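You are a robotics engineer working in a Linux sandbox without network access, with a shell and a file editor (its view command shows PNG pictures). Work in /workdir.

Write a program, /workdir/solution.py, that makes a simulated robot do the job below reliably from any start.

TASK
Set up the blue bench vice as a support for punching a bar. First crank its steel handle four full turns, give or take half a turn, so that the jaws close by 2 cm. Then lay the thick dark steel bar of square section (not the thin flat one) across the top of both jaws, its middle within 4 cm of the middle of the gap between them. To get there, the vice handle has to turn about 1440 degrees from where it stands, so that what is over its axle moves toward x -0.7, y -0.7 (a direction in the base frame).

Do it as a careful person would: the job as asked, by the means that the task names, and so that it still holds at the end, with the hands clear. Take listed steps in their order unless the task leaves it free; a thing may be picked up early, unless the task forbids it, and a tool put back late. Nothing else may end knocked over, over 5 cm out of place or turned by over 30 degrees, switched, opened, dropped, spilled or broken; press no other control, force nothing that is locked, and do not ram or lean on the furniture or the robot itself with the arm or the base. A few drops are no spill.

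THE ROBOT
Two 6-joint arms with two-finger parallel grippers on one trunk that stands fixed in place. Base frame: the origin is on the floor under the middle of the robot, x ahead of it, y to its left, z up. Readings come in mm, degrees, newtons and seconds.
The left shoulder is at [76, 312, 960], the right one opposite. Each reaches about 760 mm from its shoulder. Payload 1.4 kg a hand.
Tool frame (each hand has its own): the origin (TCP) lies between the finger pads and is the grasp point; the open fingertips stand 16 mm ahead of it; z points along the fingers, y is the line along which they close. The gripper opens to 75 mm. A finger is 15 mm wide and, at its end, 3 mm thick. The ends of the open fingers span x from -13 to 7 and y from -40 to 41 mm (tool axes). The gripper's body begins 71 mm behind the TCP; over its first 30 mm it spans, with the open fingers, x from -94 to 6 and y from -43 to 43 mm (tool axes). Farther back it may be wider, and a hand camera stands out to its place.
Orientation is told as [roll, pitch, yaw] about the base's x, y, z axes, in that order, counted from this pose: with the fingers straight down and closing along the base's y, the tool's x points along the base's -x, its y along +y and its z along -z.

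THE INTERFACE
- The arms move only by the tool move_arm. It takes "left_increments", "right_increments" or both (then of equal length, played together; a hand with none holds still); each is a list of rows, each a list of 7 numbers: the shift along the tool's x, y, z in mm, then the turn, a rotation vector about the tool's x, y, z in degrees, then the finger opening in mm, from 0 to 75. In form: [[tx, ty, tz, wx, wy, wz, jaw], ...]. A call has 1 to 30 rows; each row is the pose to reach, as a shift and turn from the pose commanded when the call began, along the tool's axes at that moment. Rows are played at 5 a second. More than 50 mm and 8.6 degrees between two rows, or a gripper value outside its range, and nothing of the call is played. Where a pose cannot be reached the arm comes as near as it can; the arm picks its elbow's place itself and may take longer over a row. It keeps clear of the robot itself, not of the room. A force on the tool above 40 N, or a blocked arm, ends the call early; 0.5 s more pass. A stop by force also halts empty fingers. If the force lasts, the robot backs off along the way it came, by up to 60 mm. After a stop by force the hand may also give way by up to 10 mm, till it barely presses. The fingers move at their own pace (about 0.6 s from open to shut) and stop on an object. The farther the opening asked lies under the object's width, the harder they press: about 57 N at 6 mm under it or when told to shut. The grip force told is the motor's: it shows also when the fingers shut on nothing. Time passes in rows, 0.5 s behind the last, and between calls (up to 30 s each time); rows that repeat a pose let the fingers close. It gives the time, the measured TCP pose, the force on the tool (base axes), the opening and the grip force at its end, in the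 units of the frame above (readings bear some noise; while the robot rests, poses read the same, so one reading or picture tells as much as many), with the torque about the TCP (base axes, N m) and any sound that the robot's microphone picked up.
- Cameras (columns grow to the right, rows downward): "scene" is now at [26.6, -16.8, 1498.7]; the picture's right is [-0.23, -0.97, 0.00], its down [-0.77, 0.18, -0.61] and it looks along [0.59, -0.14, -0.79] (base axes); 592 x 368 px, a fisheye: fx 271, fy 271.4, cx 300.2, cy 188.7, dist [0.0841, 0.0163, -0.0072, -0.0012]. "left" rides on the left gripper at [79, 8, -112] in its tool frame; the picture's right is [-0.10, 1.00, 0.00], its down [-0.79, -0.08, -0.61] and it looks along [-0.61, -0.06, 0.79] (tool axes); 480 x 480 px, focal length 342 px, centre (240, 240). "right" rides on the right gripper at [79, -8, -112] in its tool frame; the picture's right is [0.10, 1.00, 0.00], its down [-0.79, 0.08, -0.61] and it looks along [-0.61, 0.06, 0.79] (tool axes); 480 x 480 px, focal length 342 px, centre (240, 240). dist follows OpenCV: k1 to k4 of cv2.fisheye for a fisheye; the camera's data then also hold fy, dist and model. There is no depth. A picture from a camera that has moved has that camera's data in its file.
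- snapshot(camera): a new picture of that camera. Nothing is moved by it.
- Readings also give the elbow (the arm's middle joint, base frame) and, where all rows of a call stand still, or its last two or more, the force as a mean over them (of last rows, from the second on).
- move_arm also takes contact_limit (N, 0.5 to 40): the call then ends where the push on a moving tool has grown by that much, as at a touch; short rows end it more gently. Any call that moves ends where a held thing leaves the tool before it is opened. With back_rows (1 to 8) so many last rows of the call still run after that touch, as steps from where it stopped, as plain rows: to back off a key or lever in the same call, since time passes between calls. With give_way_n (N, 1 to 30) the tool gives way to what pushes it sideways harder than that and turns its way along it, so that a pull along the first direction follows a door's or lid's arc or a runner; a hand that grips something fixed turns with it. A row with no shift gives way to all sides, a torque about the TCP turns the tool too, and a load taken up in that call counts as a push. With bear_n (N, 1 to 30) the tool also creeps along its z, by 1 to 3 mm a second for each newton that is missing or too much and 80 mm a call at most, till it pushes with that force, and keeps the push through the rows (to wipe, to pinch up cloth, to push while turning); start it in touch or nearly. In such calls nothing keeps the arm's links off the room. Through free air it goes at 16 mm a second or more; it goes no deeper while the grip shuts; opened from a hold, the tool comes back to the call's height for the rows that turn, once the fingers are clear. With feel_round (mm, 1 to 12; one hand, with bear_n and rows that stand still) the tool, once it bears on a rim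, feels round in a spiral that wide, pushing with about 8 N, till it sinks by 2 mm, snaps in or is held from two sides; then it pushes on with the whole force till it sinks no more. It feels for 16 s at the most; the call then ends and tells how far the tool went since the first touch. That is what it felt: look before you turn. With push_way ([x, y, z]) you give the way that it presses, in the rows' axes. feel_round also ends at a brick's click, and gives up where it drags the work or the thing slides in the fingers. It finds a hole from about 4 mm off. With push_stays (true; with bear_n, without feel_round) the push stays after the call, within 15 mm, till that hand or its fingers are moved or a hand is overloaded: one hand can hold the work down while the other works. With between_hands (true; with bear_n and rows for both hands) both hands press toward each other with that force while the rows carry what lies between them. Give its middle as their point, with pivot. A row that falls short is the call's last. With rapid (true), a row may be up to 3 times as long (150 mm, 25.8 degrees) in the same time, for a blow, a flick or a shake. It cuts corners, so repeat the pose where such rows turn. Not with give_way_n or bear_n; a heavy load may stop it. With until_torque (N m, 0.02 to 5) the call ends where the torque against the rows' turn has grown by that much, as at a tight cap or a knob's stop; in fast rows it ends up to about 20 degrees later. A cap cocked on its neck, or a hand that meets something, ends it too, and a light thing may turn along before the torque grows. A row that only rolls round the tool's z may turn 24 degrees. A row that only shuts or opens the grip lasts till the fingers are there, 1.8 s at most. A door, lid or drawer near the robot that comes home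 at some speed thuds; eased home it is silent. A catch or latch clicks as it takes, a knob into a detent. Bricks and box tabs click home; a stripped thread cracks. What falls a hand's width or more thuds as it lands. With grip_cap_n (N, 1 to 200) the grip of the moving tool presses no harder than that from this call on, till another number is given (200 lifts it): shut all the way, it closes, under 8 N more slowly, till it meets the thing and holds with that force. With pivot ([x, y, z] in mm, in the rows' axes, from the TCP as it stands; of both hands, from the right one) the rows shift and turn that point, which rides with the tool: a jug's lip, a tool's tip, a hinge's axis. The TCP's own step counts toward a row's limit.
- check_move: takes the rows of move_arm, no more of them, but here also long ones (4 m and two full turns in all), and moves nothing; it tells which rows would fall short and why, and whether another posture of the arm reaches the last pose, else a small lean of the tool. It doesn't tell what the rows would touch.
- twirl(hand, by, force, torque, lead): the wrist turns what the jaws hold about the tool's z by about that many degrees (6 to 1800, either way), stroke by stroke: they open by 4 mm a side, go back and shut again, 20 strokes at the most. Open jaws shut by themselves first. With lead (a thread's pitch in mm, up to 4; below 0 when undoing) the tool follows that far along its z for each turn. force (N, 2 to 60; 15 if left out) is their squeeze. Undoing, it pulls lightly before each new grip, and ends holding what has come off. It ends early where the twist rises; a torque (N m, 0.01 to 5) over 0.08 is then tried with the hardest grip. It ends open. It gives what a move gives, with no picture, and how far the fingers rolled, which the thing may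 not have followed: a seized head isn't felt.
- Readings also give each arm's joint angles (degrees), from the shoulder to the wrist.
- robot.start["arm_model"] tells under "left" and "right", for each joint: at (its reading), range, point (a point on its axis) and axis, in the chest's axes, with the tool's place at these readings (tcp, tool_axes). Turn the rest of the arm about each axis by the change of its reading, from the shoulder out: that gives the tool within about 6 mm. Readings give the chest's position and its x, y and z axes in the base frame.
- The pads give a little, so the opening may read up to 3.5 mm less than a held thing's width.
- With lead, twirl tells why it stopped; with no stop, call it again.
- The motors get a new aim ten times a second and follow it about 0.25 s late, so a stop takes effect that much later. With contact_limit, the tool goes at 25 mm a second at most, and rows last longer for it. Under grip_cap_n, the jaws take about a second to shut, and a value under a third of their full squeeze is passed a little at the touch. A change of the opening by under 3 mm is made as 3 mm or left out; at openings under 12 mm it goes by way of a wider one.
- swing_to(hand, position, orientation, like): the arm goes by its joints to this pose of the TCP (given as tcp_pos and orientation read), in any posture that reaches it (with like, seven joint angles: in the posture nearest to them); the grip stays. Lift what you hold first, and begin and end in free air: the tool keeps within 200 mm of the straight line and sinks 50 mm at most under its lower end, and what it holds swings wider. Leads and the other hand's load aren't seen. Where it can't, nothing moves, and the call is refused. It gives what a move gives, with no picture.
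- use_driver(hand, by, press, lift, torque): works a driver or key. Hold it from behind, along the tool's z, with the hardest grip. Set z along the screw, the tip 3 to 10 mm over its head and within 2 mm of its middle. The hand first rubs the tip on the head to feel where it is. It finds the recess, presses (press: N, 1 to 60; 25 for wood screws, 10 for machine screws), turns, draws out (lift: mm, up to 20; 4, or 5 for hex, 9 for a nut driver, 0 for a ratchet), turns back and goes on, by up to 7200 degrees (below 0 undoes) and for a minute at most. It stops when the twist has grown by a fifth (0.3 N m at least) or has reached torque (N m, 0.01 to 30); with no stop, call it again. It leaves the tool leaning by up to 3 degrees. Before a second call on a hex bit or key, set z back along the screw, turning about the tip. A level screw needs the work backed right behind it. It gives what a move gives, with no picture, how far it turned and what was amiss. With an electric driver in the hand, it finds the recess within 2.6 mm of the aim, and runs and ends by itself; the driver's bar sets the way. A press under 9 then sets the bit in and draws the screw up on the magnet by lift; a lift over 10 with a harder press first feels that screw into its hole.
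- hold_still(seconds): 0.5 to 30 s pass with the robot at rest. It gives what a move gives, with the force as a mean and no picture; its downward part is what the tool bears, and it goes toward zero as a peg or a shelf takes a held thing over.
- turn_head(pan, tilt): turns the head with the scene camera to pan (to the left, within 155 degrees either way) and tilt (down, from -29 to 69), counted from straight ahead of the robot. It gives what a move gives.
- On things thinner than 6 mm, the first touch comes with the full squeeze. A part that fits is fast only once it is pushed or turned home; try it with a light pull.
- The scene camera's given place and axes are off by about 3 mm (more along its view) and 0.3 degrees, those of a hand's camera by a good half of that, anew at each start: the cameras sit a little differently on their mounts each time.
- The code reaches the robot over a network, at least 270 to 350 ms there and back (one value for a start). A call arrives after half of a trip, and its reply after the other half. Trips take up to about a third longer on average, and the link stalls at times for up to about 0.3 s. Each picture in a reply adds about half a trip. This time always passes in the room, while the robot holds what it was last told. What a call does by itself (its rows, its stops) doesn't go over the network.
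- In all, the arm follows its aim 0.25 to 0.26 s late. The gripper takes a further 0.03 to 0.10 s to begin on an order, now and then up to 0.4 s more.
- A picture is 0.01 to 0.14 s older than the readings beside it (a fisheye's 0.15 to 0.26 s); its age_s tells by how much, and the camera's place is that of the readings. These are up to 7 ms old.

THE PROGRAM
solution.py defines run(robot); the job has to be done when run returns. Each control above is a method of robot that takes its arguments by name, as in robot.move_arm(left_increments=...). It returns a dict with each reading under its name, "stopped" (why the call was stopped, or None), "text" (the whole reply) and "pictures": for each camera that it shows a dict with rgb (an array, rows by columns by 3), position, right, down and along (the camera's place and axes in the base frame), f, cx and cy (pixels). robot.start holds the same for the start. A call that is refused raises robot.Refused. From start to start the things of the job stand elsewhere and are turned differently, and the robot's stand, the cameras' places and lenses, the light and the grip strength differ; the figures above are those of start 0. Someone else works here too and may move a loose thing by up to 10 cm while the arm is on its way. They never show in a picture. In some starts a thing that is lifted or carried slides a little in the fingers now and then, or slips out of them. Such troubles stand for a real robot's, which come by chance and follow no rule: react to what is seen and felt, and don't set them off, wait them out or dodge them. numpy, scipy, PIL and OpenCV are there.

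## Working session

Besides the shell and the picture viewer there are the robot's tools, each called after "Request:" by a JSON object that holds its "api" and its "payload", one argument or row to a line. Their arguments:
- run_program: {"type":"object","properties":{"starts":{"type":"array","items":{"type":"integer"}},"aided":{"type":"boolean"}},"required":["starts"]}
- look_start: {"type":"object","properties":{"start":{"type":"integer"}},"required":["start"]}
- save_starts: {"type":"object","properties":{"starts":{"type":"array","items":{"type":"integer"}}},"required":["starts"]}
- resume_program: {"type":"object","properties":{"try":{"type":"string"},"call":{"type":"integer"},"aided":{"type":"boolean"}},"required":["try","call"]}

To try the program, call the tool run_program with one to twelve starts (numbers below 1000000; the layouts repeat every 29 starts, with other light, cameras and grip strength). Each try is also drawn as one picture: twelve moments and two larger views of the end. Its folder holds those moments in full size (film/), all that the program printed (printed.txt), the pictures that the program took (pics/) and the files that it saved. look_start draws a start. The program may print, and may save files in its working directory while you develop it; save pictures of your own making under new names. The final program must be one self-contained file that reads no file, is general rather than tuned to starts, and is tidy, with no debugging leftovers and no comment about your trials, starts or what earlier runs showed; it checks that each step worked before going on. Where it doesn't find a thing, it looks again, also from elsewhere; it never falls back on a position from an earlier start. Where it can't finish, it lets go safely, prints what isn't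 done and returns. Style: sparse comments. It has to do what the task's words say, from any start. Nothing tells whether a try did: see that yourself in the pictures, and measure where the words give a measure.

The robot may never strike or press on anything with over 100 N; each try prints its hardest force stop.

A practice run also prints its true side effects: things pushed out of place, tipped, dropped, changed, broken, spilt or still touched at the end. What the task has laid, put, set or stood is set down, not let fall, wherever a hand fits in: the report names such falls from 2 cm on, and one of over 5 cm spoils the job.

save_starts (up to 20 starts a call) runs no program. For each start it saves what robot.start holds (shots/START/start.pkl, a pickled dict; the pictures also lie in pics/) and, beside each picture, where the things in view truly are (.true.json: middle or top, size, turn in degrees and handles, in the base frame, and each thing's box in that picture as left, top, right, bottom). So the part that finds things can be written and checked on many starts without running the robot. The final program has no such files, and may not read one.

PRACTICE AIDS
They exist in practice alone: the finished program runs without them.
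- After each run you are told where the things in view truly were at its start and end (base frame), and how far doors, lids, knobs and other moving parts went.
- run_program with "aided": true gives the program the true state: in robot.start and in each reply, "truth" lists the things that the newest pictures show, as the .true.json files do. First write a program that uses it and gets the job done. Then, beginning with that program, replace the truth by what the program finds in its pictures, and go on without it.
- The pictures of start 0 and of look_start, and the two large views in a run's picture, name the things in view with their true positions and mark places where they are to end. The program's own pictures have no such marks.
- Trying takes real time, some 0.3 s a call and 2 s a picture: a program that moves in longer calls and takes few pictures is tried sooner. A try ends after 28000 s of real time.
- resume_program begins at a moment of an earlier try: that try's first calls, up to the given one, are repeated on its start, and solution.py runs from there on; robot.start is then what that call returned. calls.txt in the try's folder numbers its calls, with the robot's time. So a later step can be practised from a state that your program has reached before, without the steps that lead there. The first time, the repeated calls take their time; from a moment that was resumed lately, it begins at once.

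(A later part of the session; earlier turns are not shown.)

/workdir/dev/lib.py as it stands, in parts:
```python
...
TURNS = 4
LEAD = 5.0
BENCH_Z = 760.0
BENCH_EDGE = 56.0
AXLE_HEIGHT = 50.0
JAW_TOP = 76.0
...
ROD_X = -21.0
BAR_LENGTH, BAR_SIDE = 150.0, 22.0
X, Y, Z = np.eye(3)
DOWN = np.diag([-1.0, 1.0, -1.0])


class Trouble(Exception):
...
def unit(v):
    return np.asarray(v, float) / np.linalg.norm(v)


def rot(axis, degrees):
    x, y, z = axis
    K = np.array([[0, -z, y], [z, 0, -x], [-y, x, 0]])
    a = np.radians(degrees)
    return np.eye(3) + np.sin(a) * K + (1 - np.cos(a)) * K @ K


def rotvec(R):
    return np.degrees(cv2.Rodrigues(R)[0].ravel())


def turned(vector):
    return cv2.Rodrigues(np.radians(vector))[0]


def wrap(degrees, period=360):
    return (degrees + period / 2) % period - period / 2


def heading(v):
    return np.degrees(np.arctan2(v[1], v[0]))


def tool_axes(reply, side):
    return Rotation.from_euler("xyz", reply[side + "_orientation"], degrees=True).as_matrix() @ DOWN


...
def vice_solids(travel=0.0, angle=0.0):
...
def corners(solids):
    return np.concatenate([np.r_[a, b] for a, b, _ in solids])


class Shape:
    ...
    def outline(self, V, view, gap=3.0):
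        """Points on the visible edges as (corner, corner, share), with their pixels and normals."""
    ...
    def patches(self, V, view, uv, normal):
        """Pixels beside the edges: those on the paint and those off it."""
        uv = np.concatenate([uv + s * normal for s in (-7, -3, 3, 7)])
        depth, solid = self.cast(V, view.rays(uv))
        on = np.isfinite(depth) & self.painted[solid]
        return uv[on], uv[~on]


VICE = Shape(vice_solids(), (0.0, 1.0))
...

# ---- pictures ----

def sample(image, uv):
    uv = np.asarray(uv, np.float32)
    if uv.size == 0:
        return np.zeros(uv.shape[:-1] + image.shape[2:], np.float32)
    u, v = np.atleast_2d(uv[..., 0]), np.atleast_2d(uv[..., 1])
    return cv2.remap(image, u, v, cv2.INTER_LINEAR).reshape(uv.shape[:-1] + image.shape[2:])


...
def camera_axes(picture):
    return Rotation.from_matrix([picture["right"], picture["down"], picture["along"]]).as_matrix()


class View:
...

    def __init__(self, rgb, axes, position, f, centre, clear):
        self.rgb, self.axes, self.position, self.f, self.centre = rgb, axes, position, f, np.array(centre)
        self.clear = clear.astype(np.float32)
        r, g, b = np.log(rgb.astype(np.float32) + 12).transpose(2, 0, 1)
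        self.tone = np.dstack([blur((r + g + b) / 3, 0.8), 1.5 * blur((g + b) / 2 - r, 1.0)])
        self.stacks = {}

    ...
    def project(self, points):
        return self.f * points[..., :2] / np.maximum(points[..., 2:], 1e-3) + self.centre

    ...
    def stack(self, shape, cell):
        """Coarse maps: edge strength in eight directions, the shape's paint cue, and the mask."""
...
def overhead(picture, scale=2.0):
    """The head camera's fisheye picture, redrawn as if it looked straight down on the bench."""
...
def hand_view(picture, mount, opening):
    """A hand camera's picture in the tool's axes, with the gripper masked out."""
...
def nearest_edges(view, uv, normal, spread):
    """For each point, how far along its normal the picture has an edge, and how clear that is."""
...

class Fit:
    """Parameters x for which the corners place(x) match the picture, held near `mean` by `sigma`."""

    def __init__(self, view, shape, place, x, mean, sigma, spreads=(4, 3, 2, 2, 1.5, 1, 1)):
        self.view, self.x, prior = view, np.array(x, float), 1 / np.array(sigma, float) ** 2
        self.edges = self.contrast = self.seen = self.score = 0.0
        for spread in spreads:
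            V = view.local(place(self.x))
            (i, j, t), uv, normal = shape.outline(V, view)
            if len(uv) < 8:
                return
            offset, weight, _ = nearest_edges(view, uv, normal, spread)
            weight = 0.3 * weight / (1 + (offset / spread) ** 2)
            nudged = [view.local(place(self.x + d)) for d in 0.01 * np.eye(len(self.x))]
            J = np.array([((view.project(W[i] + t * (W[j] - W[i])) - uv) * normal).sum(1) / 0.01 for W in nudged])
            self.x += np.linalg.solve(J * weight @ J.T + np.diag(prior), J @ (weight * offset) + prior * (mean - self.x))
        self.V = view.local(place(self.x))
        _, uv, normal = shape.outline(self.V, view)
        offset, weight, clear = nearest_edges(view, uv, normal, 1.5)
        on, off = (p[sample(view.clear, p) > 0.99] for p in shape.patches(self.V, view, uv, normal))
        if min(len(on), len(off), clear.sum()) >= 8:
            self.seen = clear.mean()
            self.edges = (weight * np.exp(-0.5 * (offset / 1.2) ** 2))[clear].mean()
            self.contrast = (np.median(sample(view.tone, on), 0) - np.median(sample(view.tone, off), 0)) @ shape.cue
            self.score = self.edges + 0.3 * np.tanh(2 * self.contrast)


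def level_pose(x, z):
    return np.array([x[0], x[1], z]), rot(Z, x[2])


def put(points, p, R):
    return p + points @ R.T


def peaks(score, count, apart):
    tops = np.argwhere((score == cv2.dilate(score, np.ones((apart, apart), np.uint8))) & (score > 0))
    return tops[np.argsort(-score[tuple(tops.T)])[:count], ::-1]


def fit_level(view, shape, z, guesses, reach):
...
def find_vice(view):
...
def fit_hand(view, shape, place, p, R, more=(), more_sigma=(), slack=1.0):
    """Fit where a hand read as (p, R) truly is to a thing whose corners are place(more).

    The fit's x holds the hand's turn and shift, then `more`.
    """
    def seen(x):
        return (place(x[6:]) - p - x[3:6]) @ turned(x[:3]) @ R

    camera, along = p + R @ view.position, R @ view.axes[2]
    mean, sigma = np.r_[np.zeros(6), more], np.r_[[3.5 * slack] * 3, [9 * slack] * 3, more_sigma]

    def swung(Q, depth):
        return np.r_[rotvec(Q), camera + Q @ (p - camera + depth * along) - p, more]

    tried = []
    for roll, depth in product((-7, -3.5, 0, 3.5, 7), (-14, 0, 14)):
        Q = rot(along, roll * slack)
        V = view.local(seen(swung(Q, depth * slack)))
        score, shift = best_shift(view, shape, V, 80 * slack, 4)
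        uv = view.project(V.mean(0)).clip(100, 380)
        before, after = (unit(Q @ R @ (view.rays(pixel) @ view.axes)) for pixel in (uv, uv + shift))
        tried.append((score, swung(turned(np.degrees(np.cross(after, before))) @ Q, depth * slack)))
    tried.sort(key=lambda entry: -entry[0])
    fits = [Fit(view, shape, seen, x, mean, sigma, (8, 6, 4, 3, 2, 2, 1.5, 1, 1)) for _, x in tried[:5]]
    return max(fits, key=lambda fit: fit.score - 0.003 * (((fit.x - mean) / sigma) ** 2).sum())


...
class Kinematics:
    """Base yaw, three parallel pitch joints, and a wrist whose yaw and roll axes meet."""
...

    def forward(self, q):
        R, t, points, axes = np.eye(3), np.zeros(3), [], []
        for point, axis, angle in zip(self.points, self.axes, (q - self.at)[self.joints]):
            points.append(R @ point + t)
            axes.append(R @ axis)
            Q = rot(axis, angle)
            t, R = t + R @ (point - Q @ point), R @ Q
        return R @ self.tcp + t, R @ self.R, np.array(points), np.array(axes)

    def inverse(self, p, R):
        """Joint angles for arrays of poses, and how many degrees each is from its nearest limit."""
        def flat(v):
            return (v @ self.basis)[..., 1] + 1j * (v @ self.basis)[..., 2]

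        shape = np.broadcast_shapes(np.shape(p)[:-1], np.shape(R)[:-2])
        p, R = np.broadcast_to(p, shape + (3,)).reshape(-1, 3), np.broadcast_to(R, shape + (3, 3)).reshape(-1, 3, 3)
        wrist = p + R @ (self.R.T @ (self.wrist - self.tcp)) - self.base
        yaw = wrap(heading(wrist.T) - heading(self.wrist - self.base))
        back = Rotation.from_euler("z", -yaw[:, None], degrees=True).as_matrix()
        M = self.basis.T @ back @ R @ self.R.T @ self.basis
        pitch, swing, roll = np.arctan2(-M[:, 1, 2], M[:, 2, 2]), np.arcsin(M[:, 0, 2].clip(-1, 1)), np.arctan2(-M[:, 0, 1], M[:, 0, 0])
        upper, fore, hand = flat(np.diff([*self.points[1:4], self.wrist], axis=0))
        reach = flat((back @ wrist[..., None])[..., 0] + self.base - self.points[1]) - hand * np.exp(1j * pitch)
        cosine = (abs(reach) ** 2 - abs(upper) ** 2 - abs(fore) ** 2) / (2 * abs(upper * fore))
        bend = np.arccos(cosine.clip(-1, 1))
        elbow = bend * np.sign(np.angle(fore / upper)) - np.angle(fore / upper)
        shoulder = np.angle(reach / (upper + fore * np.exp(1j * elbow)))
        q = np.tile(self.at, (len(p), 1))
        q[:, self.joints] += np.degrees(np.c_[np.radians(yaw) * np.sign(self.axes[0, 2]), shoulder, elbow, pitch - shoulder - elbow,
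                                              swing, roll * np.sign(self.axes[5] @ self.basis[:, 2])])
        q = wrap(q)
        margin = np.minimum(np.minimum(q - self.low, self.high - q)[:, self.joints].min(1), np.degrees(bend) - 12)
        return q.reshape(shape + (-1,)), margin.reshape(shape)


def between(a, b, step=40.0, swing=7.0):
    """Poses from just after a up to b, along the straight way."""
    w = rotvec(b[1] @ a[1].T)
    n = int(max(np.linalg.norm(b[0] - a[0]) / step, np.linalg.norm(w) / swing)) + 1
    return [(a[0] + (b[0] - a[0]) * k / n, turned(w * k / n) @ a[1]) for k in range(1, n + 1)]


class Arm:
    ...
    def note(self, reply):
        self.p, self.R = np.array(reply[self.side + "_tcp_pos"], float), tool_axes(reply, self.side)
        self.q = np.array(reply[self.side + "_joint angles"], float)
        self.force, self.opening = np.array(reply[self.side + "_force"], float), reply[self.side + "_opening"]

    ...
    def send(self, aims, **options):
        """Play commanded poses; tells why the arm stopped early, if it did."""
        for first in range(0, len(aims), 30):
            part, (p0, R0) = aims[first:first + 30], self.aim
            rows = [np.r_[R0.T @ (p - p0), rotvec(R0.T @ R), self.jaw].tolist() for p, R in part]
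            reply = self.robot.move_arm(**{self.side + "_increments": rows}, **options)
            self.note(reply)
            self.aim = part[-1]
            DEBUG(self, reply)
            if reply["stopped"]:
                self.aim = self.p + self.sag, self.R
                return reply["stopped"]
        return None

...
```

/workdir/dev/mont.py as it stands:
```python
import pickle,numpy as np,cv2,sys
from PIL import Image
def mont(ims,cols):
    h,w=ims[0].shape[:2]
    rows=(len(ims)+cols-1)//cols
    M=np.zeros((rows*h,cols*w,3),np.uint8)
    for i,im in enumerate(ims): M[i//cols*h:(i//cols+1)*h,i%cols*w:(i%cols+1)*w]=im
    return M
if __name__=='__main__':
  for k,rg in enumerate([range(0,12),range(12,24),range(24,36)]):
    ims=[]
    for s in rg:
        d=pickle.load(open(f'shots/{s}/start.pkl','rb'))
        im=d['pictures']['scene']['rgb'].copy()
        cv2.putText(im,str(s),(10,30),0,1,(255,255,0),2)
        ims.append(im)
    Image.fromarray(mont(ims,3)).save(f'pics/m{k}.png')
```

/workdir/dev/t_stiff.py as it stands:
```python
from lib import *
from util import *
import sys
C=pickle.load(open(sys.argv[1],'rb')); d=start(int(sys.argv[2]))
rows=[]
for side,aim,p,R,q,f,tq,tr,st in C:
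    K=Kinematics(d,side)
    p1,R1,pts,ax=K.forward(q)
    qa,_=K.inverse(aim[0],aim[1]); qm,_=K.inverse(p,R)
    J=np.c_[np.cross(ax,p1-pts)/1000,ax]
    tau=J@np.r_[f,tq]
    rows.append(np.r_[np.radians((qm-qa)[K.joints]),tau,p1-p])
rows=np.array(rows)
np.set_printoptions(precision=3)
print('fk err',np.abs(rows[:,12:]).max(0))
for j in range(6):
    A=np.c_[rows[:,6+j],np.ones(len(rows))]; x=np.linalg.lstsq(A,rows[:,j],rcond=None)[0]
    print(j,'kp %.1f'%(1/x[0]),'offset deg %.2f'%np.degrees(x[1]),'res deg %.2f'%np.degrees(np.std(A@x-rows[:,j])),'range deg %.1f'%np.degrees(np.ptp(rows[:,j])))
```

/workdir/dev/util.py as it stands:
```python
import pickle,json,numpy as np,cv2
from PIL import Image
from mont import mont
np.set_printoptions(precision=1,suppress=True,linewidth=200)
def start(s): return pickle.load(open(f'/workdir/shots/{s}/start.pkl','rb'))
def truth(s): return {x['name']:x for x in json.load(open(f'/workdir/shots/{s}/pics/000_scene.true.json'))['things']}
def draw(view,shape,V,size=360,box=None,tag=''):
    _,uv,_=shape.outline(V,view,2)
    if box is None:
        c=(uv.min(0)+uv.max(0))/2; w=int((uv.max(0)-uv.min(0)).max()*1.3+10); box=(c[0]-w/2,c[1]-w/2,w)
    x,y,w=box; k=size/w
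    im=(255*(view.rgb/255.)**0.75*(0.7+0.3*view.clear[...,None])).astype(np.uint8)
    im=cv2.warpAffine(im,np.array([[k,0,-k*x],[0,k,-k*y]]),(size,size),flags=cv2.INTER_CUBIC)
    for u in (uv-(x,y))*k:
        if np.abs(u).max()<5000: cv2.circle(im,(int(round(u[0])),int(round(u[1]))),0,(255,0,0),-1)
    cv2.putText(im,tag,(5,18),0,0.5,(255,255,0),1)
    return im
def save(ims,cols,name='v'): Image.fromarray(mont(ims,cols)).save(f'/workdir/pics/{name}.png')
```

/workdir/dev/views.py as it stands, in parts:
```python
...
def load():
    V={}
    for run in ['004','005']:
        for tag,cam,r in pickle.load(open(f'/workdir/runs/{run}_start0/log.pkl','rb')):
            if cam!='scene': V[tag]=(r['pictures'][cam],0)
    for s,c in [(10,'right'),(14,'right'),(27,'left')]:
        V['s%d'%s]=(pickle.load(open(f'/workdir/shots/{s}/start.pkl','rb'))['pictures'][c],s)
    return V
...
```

```bash
cd /workdir/dev; cat >> t_stiff.py <<'E'
R2=[]
for side,aim,p,R,q,f,tq,tr,st in C:
    K=Kinematics(d,side); p1,R1,pts,ax=K.forward(q)
    R2.append(np.r_[np.cross(ax,p1-pts)/1000@f,ax@tq])
R2=np.array(R2)
for j in range(6):
    A=np.c_[R2[:,j],R2[:,6+j],np.ones(len(rows))]; x=np.linalg.lstsq(A,rows[:,j],rcond=None)[0]
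    print(j,1/x[:2],'res deg %.2f'%np.degrees(np.std(A@x-rows[:,j])))
np.set_printoptions(precision=2)
for k in range(8,22): print(np.degrees(rows[k,:6]),rows[k,6:12],C[k][6])
E
python3 t_stiff.py ../runs/007_start0/calls.pkl 0 | tail -20
```

```text
0 [109.621 103.475] res deg 0.23
1 [82.872 13.948] res deg 0.32
2 [ 94.191 215.44 ] res deg 0.20
3 [32.747  4.305] res deg 0.84
4 [31.553  6.027] res deg 1.01
5 [ 26.859 336.131] res deg 0.48
[ 0.37 -0.99  0.63 -0.99 -1.4   0.42] [ 1.28 -1.42  0.51 -0.38 -1.07  0.16] [-0.06, -0.02, 0.05]
[ 0.81 -0.74  0.76 -1.34 -2.11  0.38] [ 1.27 -1.26  0.64 -0.34 -1.13  0.12] [-0.08, -0.08, 0.03]
[ 0.92 -0.75  0.99 -0.66 -2.86  0.24] [ 1.43 -0.3   0.87  0.   -0.92 -0.02] [-0.02, -0.08, -0.02]
[ 0.87 -0.32  1.24  0.2  -3.71  0.14] [ 1.58 -0.31  1.31  0.14 -1.21 -0.05] [-0.02, -0.1, -0.01]
[ 0.81  1.48  1.25  0.93 -2.75 -0.01] [ 1.47  2.04  1.81  0.72 -0.3  -0.11] [-0.05, 0.01, 0.04]
[ 0.33  1.68  1.37  1.86 -0.44 -0.31] [ 0.49  3.07  1.79  0.78  0.4  -0.25] [-0.03, -0.02, -0.04]
[-0.25  2.3   0.63  2.89  0.68 -0.79] [-1.1   2.47  0.87  0.43  0.98 -0.16] [0.02, 0.01, 0.03]
[-0.86  2.11  0.73  3.01  1.98 -1.51] [-1.66  3.08  1.17  0.57  1.24 -0.29] [0.08, 0.0, -0.04]
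[-1.26  1.56  0.42  2.65  2.95 -1.09] [-1.91  1.32  0.29  0.28  0.99 -0.08] [0.17, 0.16, 0.04]
[-1.26  0.91 -0.16  1.38  2.64 -0.84] [-1.96  0.73 -0.72 -0.08  1.   -0.02] [0.04, 0.07, -0.06]
[-1.43 -0.43 -0.19  0.58  2.88 -0.6 ] [-2.73 -0.84 -0.68 -0.33  0.67  0.03] [0.05, 0.03, -0.02]
[-1.07 -1.04 -0.15 -0.57  1.78 -0.36] [-1.61 -1.43 -0.35 -0.45  0.16  0.1 ] [0.08, 0.04, 0.07]
[-0.18 -1.35  0.08 -1.9   0.27  0.35] [ 0.37 -1.78 -0.04 -0.65 -0.6   0.12] [0.01, -0.11, 0.14]
[ 0.4  -1.39  0.31 -2.74 -1.28  0.62] [ 1.29 -1.75  0.18 -0.62 -1.04  0.05] [0.02, -0.13, 0.0]
```

```bash
cd /workdir/dev; cat > t_S.py <<'E'
from lib import *
from util import *
import sys
C=pickle.load(open(sys.argv[1],'rb')); s=int(sys.argv[2]); d=start(s); h=truth(s)['vice handle']; o=np.array(h['pivot']); F=rot(Z,heading(h['axis']))
tip=np.array([-2,0,8.])
C=[c for c in C if c[7] and c[7][0]>20][:-1]
K=Kinematics(d,C[0][0])
for kw in (8,12,16,20,30,40):
    A=[];b=[]
    for side,aim,p,R,q,f,tq,tr,st in C:
        p1,R1,pts,ax=K.forward(q); J=np.cross(ax,p1+R1@tip-pts); S=J.T@(J/np.array([85,85,85,kw,kw,kw])[:,None])/1000
        t=(p+R@tip-o)@F
        A.append(np.c_[F.T@S@F@rot(X,heading(t[1:]))[:,1:],np.eye(3)]); b.append(F.T@(aim[0]+aim[1]@tip-p-R@tip))
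    A=np.concatenate(A); b=np.concatenate(b); x=np.linalg.lstsq(A,b,rcond=None)[0]
    print(kw,x,(A@x-b).reshape(-1,3).std(0),np.linalg.eigvalsh(S))
E
python3 t_S.py ../runs/007_start0/calls.pkl 0
```

```text
8 [1.6 2.6 4.  0.5 8.6] [2.2 4.9 4.6] [ 0.7  6.6 10.3]
12 [2.  3.1 4.2 0.4 8.1] [1.8 5.2 4.8] [0.7 5.3 8.4]
16 [2.2 3.5 4.4 0.3 7.8] [1.6 5.5 5.1] [0.6 4.6 7.5]
20 [2.3 3.7 4.4 0.3 7.5] [1.5 5.7 5.3] [0.6 4.3 6.9]
30 [2.6 4.1 4.6 0.2 7.1] [1.5 6.  5.6] [0.5 3.8 6.2]
40 [2.7 4.3 4.7 0.2 6.9] [1.5 6.2 5.8] [0.5 3.5 5.8]
```

```bash
cd /workdir/src && python3 - <<'E'
s=open('00_head.py').read()
s=s.replace('''    a = np.radians(degrees)
    return np.eye(3)''','''    a = np.radians(degrees)[..., None, None]
    return np.eye(3)''')
s=s.replace('''def rotvec(R):''','''def apply(R, v):
    return (R @ np.asarray(v, float)[..., None])[..., 0]


def rotvec(R):''')
s=s.replace("np.arctan2(v[1], v[0])","np.arctan2(v[..., 1], v[..., 0])").replace("def heading(v):\n","def heading(v):\n    v = np.asarray(v)\n")
s=s.replace('''def tool_axes(''','''def grid(*ranges):
    return np.array(list(product(*ranges)), float).T


def tool_axes(''')
s=s.replace('''DOWN = np.diag([-1.0, 1.0, -1.0])
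''','''DOWN = np.diag([-1.0, 1.0, -1.0])
JOINT_STIFFNESS = np.array([85.0, 85.0, 85.0, 12.0, 12.0, 12.0])
''')
open('00_head.py','w').write(s)

s=open('30_kin.py').read()
a=s.index('    def forward'); b=s.index('    def inverse')
s=s[:a]+'''    def forward(self, q):
        """The tool's place and axes, and each joint's, for arrays of joint angles."""
        R, t, points, axes = rot(Z, np.zeros(q.shape[:-1])), np.zeros(3), [], []
        for point, axis, joint in zip(self.points, self.axes, self.joints):
            points.append(R @ point + t)
            axes.append(R @ axis)
            Q = rot(axis, q[..., joint] - self.at[joint])
            t, R = t + apply(R, point - Q @ point), R @ Q
        return R @ self.tcp + t, R @ self.R, np.stack(points, -2), np.stack(axes, -2)

    def compliance(self, q):
        """How far the TCP gives, in mm for each newton."""
        p, _, points, axes = self.forward(q)
        J = np.cross(axes, p - points)
        return J.T @ (J / JOINT_STIFFNESS[:, None]) / 1000

'''+s[b:]
s=s.replace("heading(wrist.T)","heading(wrist)").replace('''Rotation.from_euler("z", -yaw[:, None], degrees=True).as_matrix()''','rot(Z, -yaw)').replace("(back @ wrist[..., None])[..., 0]","apply(back, wrist)")
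open('30_kin.py','w').write(s)

s=open('20_views.py').read()
a=s.index('class Fit:'); b=s.index('def level_pose')
s=s[:a]+'''class Fit:
    """Parameters x for which the corners place(x) match the picture, held near `mean` by `sigma`."""

    def __init__(self, view, shape, place, x, mean, sigma, spreads=(4, 3, 2, 2, 1.5, 1, 1)):
        self.view, self.shape, self.place, self.spreads = view, shape, place, spreads
        self.x, self.mean, self.sigma = (np.array(v, float) for v in (x, mean, sigma))
        self.edges = self.contrast = self.seen = self.score = 0.0
        if all(self.improve(spread) for spread in spreads):
            self.judge()

    def improve(self, spread):
        view, prior = self.view, self.sigma ** -2
        (i, j, t), uv, normal = self.shape.outline(view.local(self.place(self.x)), view)
        if len(uv) < 8:
            return False
        offset, weight, _ = nearest_edges(view, uv, normal, spread)
        weight = 0.3 * weight / (1 + (offset / spread) ** 2)
        nudged = [view.local(self.place(self.x + d)) for d in 0.01 * np.eye(len(self.x))]
        J = np.array([((view.project(V[i] + t * (V[j] - V[i])) - uv) * normal).sum(1) / 0.01 for V in nudged])
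        pull = J @ (weight * offset) + prior * (self.mean - self.x)
        self.x += np.linalg.solve(J * weight @ J.T + np.diag(prior), pull)
        return True

    def judge(self):
        view, V = self.view, self.view.local(self.place(self.x))
        _, uv, normal = self.shape.outline(V, view)
        if len(uv) < 8:
            return
        offset, weight, clear = nearest_edges(view, uv, normal, 1.5)
        on, off = (p[sample(view.clear, p) > 0.99] for p in self.shape.patches(V, view, uv, normal))
        if min(len(on), len(off), clear.sum()) >= 8:
            self.seen = clear.mean()
            self.edges = (weight * np.exp(-0.5 * (offset / 1.2) ** 2))[clear].mean()
            step = np.median(sample(view.tone, on), 0) - np.median(sample(view.tone, off), 0)
            self.contrast = step @ self.shape.cue
            strain = (((self.x - self.mean) / self.sigma) ** 2).sum()
            self.score = self.edges + 0.3 * np.tanh(2 * self.contrast) - 0.003 * strain

    def retried(self, changes):
        """The best of this fit and those begun at x plus each of the changes."""
        others = [Fit(self.view, self.shape, self.place, self.x + change, self.mean, self.sigma, self.spreads)
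                  for change in changes]
        return max([self] + others, key=lambda fit: fit.score)


'''+s[b:]
s=s.replace("return max(fits, key=lambda fit: fit.score - 0.003 * (((fit.x - mean) / sigma) ** 2).sum())","return max(fits, key=lambda fit: fit.score)")
open('20_views.py','w').write(s)
E
cat > 40_arm.py <<'E'
def between(a, b, step=40.0, swing=7.0):
    """Poses from just after a up to b, along the straight way."""
    w = rotvec(b[1] @ a[1].T)
    n = int(max(np.linalg.norm(b[0] - a[0]) / step, np.linalg.norm(w) / swing)) + 1
    return [(a[0] + (b[0] - a[0]) * k / n, turned(w * k / n) @ a[1]) for k in range(1, n + 1)]


class Arm:
    """One arm, moved in true poses.

    `shift` and `twist` are what its readings are off by; `sag` and `droop` are what is added to
    the command to make up for the soft joints.
    """

    def __init__(self, robot, side):
        self.robot, self.side, self.kin = robot, side, Kinematics(robot.start, side)
        self.jaw, self.held = 75.0, None
        self.forget()
        self.note(robot.start)
        self.aim = self.p, self.R
        picture = robot.start["pictures"][side]
        self.mount = camera_axes(picture) @ self.R, self.R.T @ (picture["position"] - self.p)

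    def forget(self):
        self.shift, self.twist, self.sag, self.droop = np.zeros(3), np.eye(3), np.zeros(3), np.zeros(3)

    def adopt(self, fit):
        self.twist, self.shift = turned(fit.x[:3]), fit.x[3:6].copy()

    def note(self, reply):
        self.p, self.R = np.array(reply[self.side + "_tcp_pos"], float), tool_axes(reply, self.side)
        self.q = np.array(reply[self.side + "_joint angles"], float)
        self.opening = reply[self.side + "_opening"]

    @property
    def pose(self):
        return self.p + self.shift, self.twist @ self.R

    def as_read(self, p, R):
        return p - self.shift, self.twist.T @ R

    def command(self, p, R):
        return p + self.sag, turned(self.droop) @ R

    def send(self, aims, **options):
        """Play commanded poses; tells whether the arm got through them."""
        for first in range(0, len(aims), 30):
            part, (p0, R0) = aims[first:first + 30], self.aim
            rows = [np.r_[R0.T @ (p - p0), rotvec(R0.T @ R), self.jaw].tolist() for p, R in part]
            reply = self.robot.move_arm(**{self.side + "_increments": rows}, **options)
            self.note(reply)
            self.aim = self.command(self.p, self.R) if reply["stopped"] else part[-1]
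            if reply["stopped"]:
                return False
        return True

    def follow(self, poses, step=25.0, **options):
        aims = [self.aim]
        for pose in poses:
            aims += between(aims[-1], self.command(*self.as_read(*pose)), step)
        return self.send(aims[1:], **options)

    def settle(self, p, R, within=3.0, step=15.0):
        """Go to a pose in free air and take out what the soft joints leave over."""
        for _ in range(4):
            if not self.follow([(p, R)], step):
                return False
            miss, tilt = p - self.pose[0], rotvec(R @ self.pose[1].T)
            if np.linalg.norm(miss) < within and np.linalg.norm(tilt) < 2:
                break
            self.sag, self.droop = (self.sag + 0.8 * miss).clip(-35, 35), (self.droop + 0.7 * tilt).clip(-8, 8)
        return np.linalg.norm(miss) < within + 6

    def swing(self, route, step=40.0):
        """Go through joint angles, along the straight way between the angles."""
        way = np.concatenate([np.linspace(a, b, int(abs(b - a).max() * 2) + 2) for a, b in zip([self.q] + route, route)])
        poses = [self.command(p, R) for p, R in zip(*self.kin.forward(way)[:2])]
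        aims = [self.aim]
        for pose, following in zip(poses, poses[1:]):
            if len(between(aims[-1], following, step)) > 1:
                aims += between(aims[-1], pose)
        return self.send(aims[1:] + between(aims[-1], poses[-1]))

    def grip(self, jaw):
        self.jaw = jaw
        return self.send([self.aim] * 2)

    def look(self):
        picture = self.robot.snapshot(camera=self.side)["pictures"][self.side]
        return hand_view(picture, self.mount, self.opening)

    def parked(self, out=60.0):
        """Joint angles with the hand drawn in high, `out` degrees to its own side."""
        aside = rot(Z, out * np.sign(self.kin.base[1]))
        return self.kin.inverse(self.kin.base * [1, 1, 0] + aside @ [210, 0, 1070], aside @ rot(Y, -25) @ DOWN)[0]

    def balls(self, jaw):
        """Spheres in the tool's axes that cover the hand and what it holds; the fingers come first."""
        y = jaw / 2
        balls = [(x, s * (y + out), z, r) for s in (-1, 1) for x, out, z, r in ((-1, 1, 9, 7), (-12, 5, -20, 16))]
        balls += [(x, s * (y + 10), -55, 15) for s in (-1, 1) for x in (-70, -8)]
        balls += [(x, y, -76, 17) for x in (-80, -44, -8) for y in (-42, 0, 42)]
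        balls += [(-44, 0, -120, 34), (-44, 0, -166, 42), (40, 0, -125, 12), (88, self.mount[1][1], -124, 27)]
        if self.held is not None:
            balls += [(*put(x * X, *self.held), BAR_SIDE / 2 + 2) for x in (-64, -32, 0, 32, 64)]
        return np.array(balls, float)


class Room:
    """The vice's place, and boxes in its axes that the arms keep out of."""

    def __init__(self, origin, axes):
        self.origin, self.axes, far = origin, axes, 2000
        self.boxes = np.array([
            [(BENCH_EDGE, -far, -far), (far, far, -AXLE_HEIGHT)],
            [(0, -49, -AXLE_HEIGHT), (128, 49, JAW_TOP)],
            [(95, -36, -AXLE_HEIGHT), (181, 36, 40)],
            [(80, -74, -AXLE_HEIGHT), (205, 74, -30)],
            [(-35, -80, -13), (7, 80, 13)],
            # Beside and behind the working space the hands stay high.
            [(100, 130, -AXLE_HEIGHT), (far, far, 40)],
            [(380, -far, -AXLE_HEIGHT), (far, far, 60)],
            [(-far, 0, -far), (-335, far, 170)]], float)

    def world(self, local):
        return put(np.asarray(local, float), self.origin, self.axes)

    def local(self, points):
        return (points - self.origin) @ self.axes

    def clearance(self, arm, q, jaw=None, fingers=True):
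        """The least distance from the arm, at arrays of joint angles, to the boxes."""
        p, R, joints, _ = arm.kin.forward(q)
        balls = arm.balls(arm.jaw if jaw is None else jaw)[0 if fingers else 4:]
        hand = p[..., None, :] + balls[:, :3] @ np.swapaxes(R, -1, -2)
        forearm = joints[..., 3:4, :] + np.array([[0], [0.3], [0.6]]) * (joints[..., 2:3, :] - joints[..., 3:4, :])
        points = self.local(np.concatenate([hand, forearm], -2))
        distance = np.full(points.shape[:-1], np.inf)
        for low, high in self.boxes:
            distance = np.minimum(distance, np.linalg.norm(points - points.clip(low, high), axis=-1))
        return (distance - np.r_[balls[:, 3], 42, 42, 42]).min(-1)

    def route(self, arm, goal):
        """Joint angles that lead to the goal with room to spare, by raised stops where needed."""
        def raised(q):
            p, R = arm.kin.forward(q)[:2]
            out = unit((p - arm.kin.base) * [1, 1, 0])
            rise, back, tilt = grid((50, 100, 150, 220), (0, 60), (0, -15, 15, 35))
            stops, margin = arm.kin.inverse(p + np.outer(rise, Z) - np.outer(back, out), rot(np.cross(Z, out), tilt) @ R)
            return [[]] + [[stop] for stop in stops[margin > 8]]

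        def leg(a, b):
            key = a.tobytes() + b.tobytes()
            if key not in legs:
                way = np.linspace(a, b, 16)
                length = np.linalg.norm(np.diff(arm.kin.forward(way)[0], axis=0), axis=1).sum() + 2 * abs(b - a).max()
                room = self.clearance(arm, way)
                wanted = np.minimum(np.minimum(room[0] + np.arange(16), room[-1] + np.arange(16)[::-1]), 40)
                wanted = np.maximum(wanted, min(20, *self.clearance(arm, np.array([arm.q, goal]))))
                legs[key] = length + 40 + 60 * max((wanted - room).max() - 2, 0)
            return legs[key]

        legs = {}
        routes = [a + b + [goal] for a, b in product(raised(arm.q), raised(goal))]
        return min(routes, key=lambda route: sum(leg(a, b) for a, b in zip([arm.q] + route, route)))


def strain(margin):
    """The cost of standing `margin` degrees from a joint's limit."""
    return np.where(margin < 4, np.inf, ((22 - margin).clip(0) / 6) ** 2)


E
cat > 50_crank.py <<'E'
# ---- the handle ----

CRANK_RADIUS = 57.0
FINGER_LAG = 10.0
CRANK_POINT = np.array([-2.0, 0.0, 8.0])
FINGER_FORWARD = np.c_[-Z, Y, X] @ rot(Y, -15)


def crank_stance(room, arms):
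    """The arm and hand axes that can circle the axle with the shut fingers most nearly along it."""
    pitch, yaw, roll = grid(range(-5, 46, 5), range(-45, 46, 5), range(-180, 180, 15))
    R = room.axes @ rot(Z, yaw) @ rot(Y, pitch) @ rot(X, roll) @ FINGER_FORWARD
    slant = np.degrees(np.arccos(np.cos(np.radians(pitch)) * np.cos(np.radians(yaw))))
    depth, phase = grid((ROD_X - 40, ROD_X + TURNS * LEAD + 5), range(0, 360, 45))
    ring = room.world(np.outer(depth, X) + rot(X, phase) @ Y * (CRANK_RADIUS + 12))
    camera_height = (R @ [88, 0, -124])[:, 2]
    options = []
    for arm in arms:
        q, margin = arm.kin.inverse(ring - (R @ CRANK_POINT)[:, None], R[:, None])
        cost = (slant / 12) ** 2 + strain(margin.min(1)) + ((60 - camera_height).clip(0) / 50) ** 2
        for k in np.argsort(cost)[:60]:
            if np.isfinite(cost[k]) and room.clearance(arm, q[k, depth < ROD_X], 0, fingers=False).min() > 25:
                options.append((cost[k], arm, R[k]))
                break
    if not options:
        raise Trouble("neither arm can reach round the vice's handle")
    return min(options, key=lambda option: option[0])[1:]


class Crank:
    """Turns the T-handle by pushing one of its ends round with the shut fingertips."""

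    def __init__(self, room, arm, R):
        self.room, self.arm, self.R = room, arm, R
        self.travel = self.angle = 0.0

    def at(self, depth, phase, radius=CRANK_RADIUS):
        """The pose with the fingertips `depth` beyond the rod's middle, `phase` round from its left."""
        point = rot(X, phase) @ [ROD_X + self.travel + depth, radius, 0]
        return self.room.world(point) - self.R @ CRANK_POINT, self.R

    def sight(self, doubt):
        """Fit the hand's place, the jaw's travel and the handle's angle to a hand picture."""
        def place(state):
            return self.room.world(corners(vice_solids(*state)))

        fit = fit_hand(self.arm.look(), VICE, place, self.arm.p, self.arm.R, (self.travel, self.angle), (doubt, 200))
        fit = fit.retried(np.outer(np.arange(-80, 91, 20), np.eye(8)[7]))
        along = np.r_[0, 0, 0, self.room.axes[:, 0], 1, 0]
        fit = fit.retried(np.outer((-2, -1, 1, 2), doubt * along))
        return fit if fit.edges > 0.45 and fit.seen > 0.4 and fit.contrast > 0.08 else None

    def survey(self, enough=2):
        """Look at the vice from a few places before the handle; gives the mean travel and angle."""
        seen = []
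        for depth, phase, radius in ((-55, 110, 50), (-60, 150, 45), (-75, 70, 40), (-90, 110, 60), (-70, 0, 0)):
            if not self.arm.follow([self.at(depth, phase, radius)]):
                raise Trouble("the hand met something in front of the vice")
            fit = self.sight(4.0)
            if fit:
                self.arm.adopt(fit)
                seen.append(fit.x[6:])
            if len(seen) >= enough and np.ptp(np.array(seen)[-enough:, 0]) < 1.2:
                break
        if not seen:
            raise Trouble("the hand camera doesn't make out the vice")
        travel, angle = np.array(seen).T
        return np.median(travel), self.angle + np.median(wrap(angle - self.angle, 180))

    def engage(self, way):
        """Put the fingertips into the handle's sweep, behind its upper end; gives that end's phase."""
        end = 90 + wrap(self.angle - 90 - way * 45, 180) + way * 45
        self.arm.settle(*self.at(-35, end - way * 45))
        fit = self.sight(0.5)
        if fit:
            self.arm.adopt(fit)
        self.arm.follow([self.at(-35, end - way * 45), self.at(2, end - way * 45)], 10, contact_limit=15)
        return end

    def push(self, by):
        """Push the handle on by that many degrees; tells whether the fingers bore on it all the way."""
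        arm, axes, way = self.arm, self.room.axes, np.sign(by)
        end, start, sag = self.engage(way), self.angle, arm.sag.copy()
        phase, goal = end - way * 45, end + by - way * FINGER_LAG
        give = arm.kin.compliance(arm.kin.inverse(*arm.as_read(*self.at(0, 0, 0)))[0])
        stiffness = 2 / np.trace((axes.T @ give @ axes)[1:, 1:])
        force, stalls, slack, firm = np.array([0.0, 1.0, 2.0 * way]), 0, 0, True
        while way * (goal - phase) > 4:
            target = phase + way * min(30, abs(goal - phase))
            poses = [self.at(3, step) for step in np.linspace(phase, target, 4)[1:]]
            leads = give @ axes @ rot(X, np.linspace(phase, target, 4)[1:]) @ force
            if not arm.follow([(p + lead, R) for (p, R), lead in zip(poses, leads)], 40):
                firm = False
                break
            p, R = arm.pose
            tip = self.room.local(p + R @ CRANK_POINT)
            reached = target + wrap(heading(tip[1:]) - target)
            miss = np.array([ROD_X + self.travel + 3 - tip[0], CRANK_RADIUS - np.hypot(*tip[1:]),
                             np.radians(target - reached) * CRANK_RADIUS])
            force[1:] = (force[1:] + 0.5 * stiffness * miss[1:]).clip(-9, 9)
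            arm.sag = (arm.sag + axes @ rot(X, reached) @ (miss * [0.4, 0.15, 0.15])).clip(sag - 15, sag + 15)
            stalls = stalls + 1 if way * (reached - phase) < 0.25 * abs(target - phase) else 0
            slack = slack + 1 if way * force[2] < 0.5 else 0
            phase = reached
            angle = start + way * max(way * (phase - end) + FINGER_LAG, 0)
            self.travel, self.angle = self.travel + (angle - self.angle) * LEAD / 360, angle
            TRACE(self, miss, force)
            if stalls > 3 or slack > 3 or abs(miss[0]) > 14 or abs(miss[1]) > 24:
                firm = False
                break
        arm.sag = sag
        arm.follow([self.at(0, phase - way * 12), self.at(-50, phase - way * 12)], 12)
        return firm

    def turn(self, by):
        """Turn the handle until the count and the jaw's travel both show that many degrees."""
        self.travel, self.angle = first_travel, first_angle = self.survey()
        for _ in range(8):
            left = first_angle + by - self.angle
            if abs(left) < 22:
                return
            firm = self.push(left)
            travel, self.angle = self.survey()
            lost = self.angle - first_angle - (travel - first_travel) * 360 / LEAD
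            if abs(lost) > (135 if firm else 90):
                self.angle -= 180 * round(lost / 180)
            self.travel = first_travel + (self.angle - first_angle) * LEAD / 360
        if abs(first_angle + by - self.angle) > 120:
            raise Trouble("the handle has turned %.0f of %.0f degrees" % (self.angle - first_angle, by))


E
cat > ../dev/harness.py <<'E'

import pickle
np.set_printoptions(precision=1, suppress=True, linewidth=200)
LOG=[]; TRUTH={}; FITS=[]
class Proxy:
    def __init__(self,robot): self._r=robot; self.start=robot.start; self.Refused=robot.Refused; self.n=0
    def __getattr__(self,name):
        def call(**kw):
            r=getattr(self._r,name)(**kw); self.n+=1
            for t in r.get('truth',[]): TRUTH[t['name']]=t
            LOG.append((name,kw,r))
            if r.get('stopped'): print('  STOP call',self.n,r['stopped'])
            extra=[l for l in r['text'].split('\n') if not l.startswith(('time','left_','right_','chest','head pan','taken'))]
            if extra: print('  NOTE call',self.n,' | '.join(extra)[:300])
            return r
        return call
def now(): return [TRUTH[k]['now'] for k in ('vice handle','vice jaw') if k in TRUTH]
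MISS=[]
def TRACE(c,miss,force): MISS.append(np.r_[c.angle,miss,force[1:],(now() or [0])[0]])
def wrapm(cls,name,after):
    f=getattr(cls,name)
    def g(self,*a,**k):
        r=f(self,*a,**k); after(self,r,*a,**k); return r
    setattr(cls,name,g)
def show(tag,fit):
    if fit is None: print(tag,'NONE'); return
    print(tag,'#%d'%len(FITS),fit.x,'e%.2f c%.2f s%.2f sc%.2f'%(fit.edges,fit.contrast,fit.seen,fit.score),now())
    v=fit.view; FITS.append((tag,len(LOG),v.rgb,v.axes,v.position,v.f,v.centre,v.clear>0.5,v.local(fit.place(fit.x)),fit.shape is VICE))
wrapm(Crank,'sight',lambda s,r,*a:show('sight',r))
def pushed(s,r,*a):
    M=np.array(MISS[2:] or [np.zeros(7)]); print('push',r,'n',len(MISS),'angle %.0f'%s.angle,'miss min',M[:,1:4].min(0),'max',M[:,1:4].max(0),'force',M[:,4:6].min(0),M[:,4:6].max(0),now())
    if not r: print(np.array(MISS[-8:]))
    LOG.append(('miss',None,list(MISS))); MISS.clear()
wrapm(Crank,'push',pushed)
_run=run
def run(robot):
    try: _run(Proxy(robot))
    finally: pickle.dump((robot.start,LOG,FITS),open('log.pkl','wb'))
E
cat > ../dev/exp5.py <<'E'
def run(robot):
    arms=[Arm(robot,'left'),Arm(robot,'right')]
    for arm in arms:
        goal=arm.parked(); up=goal.copy(); up[0]=arm.q[0]; up[6]=arm.q[6]
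        arm.swing([up,goal])
    robot.turn_head(pan=0,tilt=55)
    fit=find_vice(overhead(robot.snapshot(camera='scene')['pictures']['scene'])); show('vice',fit)
    room=Room(*level_pose(fit.x,BENCH_Z+AXLE_HEIGHT))
    arm,R=crank_stance(room,arms); print(arm.side,room.axes.T@R@rot(Y,15)@Z,room.axes.T@R@X)
    c=Crank(room,arm,R); arm.jaw=0
    route=room.route(arm,arm.kin.inverse(*c.at(-70,110,50))[0]); print(np.array(route))
    arm.swing(route)
    c.turn(1440)
    arm.forget(); arm.swing(room.route(arm,arm.parked()))
    robot.snapshot(camera='scene')
E
cd ../dev; cat > build.sh <<'E'
#!/bin/bash
cd /workdir; cat src/[0-8]*.py > dev/lib.py; cat dev/lib.py ${1:-src/90_run.py} dev/harness.py > solution.py
E
./build.sh dev/exp5.py; cat > t_plan.py <<'E'
from lib import *
from util import *
import time
class Rb:
    def __init__(s,d): s.start=d
for s in [0,2,23,19,15,10,14,27]:
    d=start(s); h=truth(s)['vice handle']; room=Room(np.array(h['pivot']),rot(Z,heading(h['axis'])))
    arms=[Arm(Rb(d),x) for x in ('left','right')]; t0=time.time()
    arm,R=crank_stance(room,arms); c=Crank(room,arm,R); arm.jaw=0; arm.q=arm.parked()
    q,m=arm.kin.inverse(*c.at(-70,110,50)); route=room.route(arm,q)
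    print(s,arm.side,np.round(100*room.axes.T@R@rot(Y,15)@Z),np.round(100*room.axes.T@R@X),q,m.round(),len(route),[room.clearance(arm,np.linspace(a,b,20)).min().round() for a,b in zip([arm.q]+route,route)],'%.1fs'%(time.time()-t0),[arm.kin.inverse(*c.at(*k))[1].round().item() for k in ((-55, 110, 50), (-60, 150, 45), (-75, 70, 40), (-90, 110, 60), (-70, 0, 0))])
E
python3 t_plan.py
```

```text
0 left [ 87.   0. -50.] [ 35. -93.   9.] [ -3.   22.2   0.  139.1 -34.4  64.6  78.1] 36.0 2 [np.float64(39.0), np.float64(41.0)] 0.4s [38.0, 33.0, 41.0, 33.0, 39.0]
2 left [ 91. -24. -34.] [ 18. -91.  37.] [-11.4  22.8   0.  148.3 -38.2  41.6  79.4] 27.0 2 [np.float64(38.0), np.float64(14.0)] 0.4s [28.0, 23.0, 33.0, 24.0, 31.0]Traceback (most recent call last):
  File "/workdir/dev/t_plan.py", line 9, in <module>
    arm,R=crank_stance(room,arms); c=Crank(room,arm,R); arm.jaw=0; arm.q=arm.parked()
          ~~~~~~~~~~~~^^^^^^^^^^^
  File "/workdir/dev/lib.py", line 687, in crank_stance
    raise Trouble("neither arm can reach round the vice's handle")
lib.Trouble: neither arm can reach round the vice's handle
```

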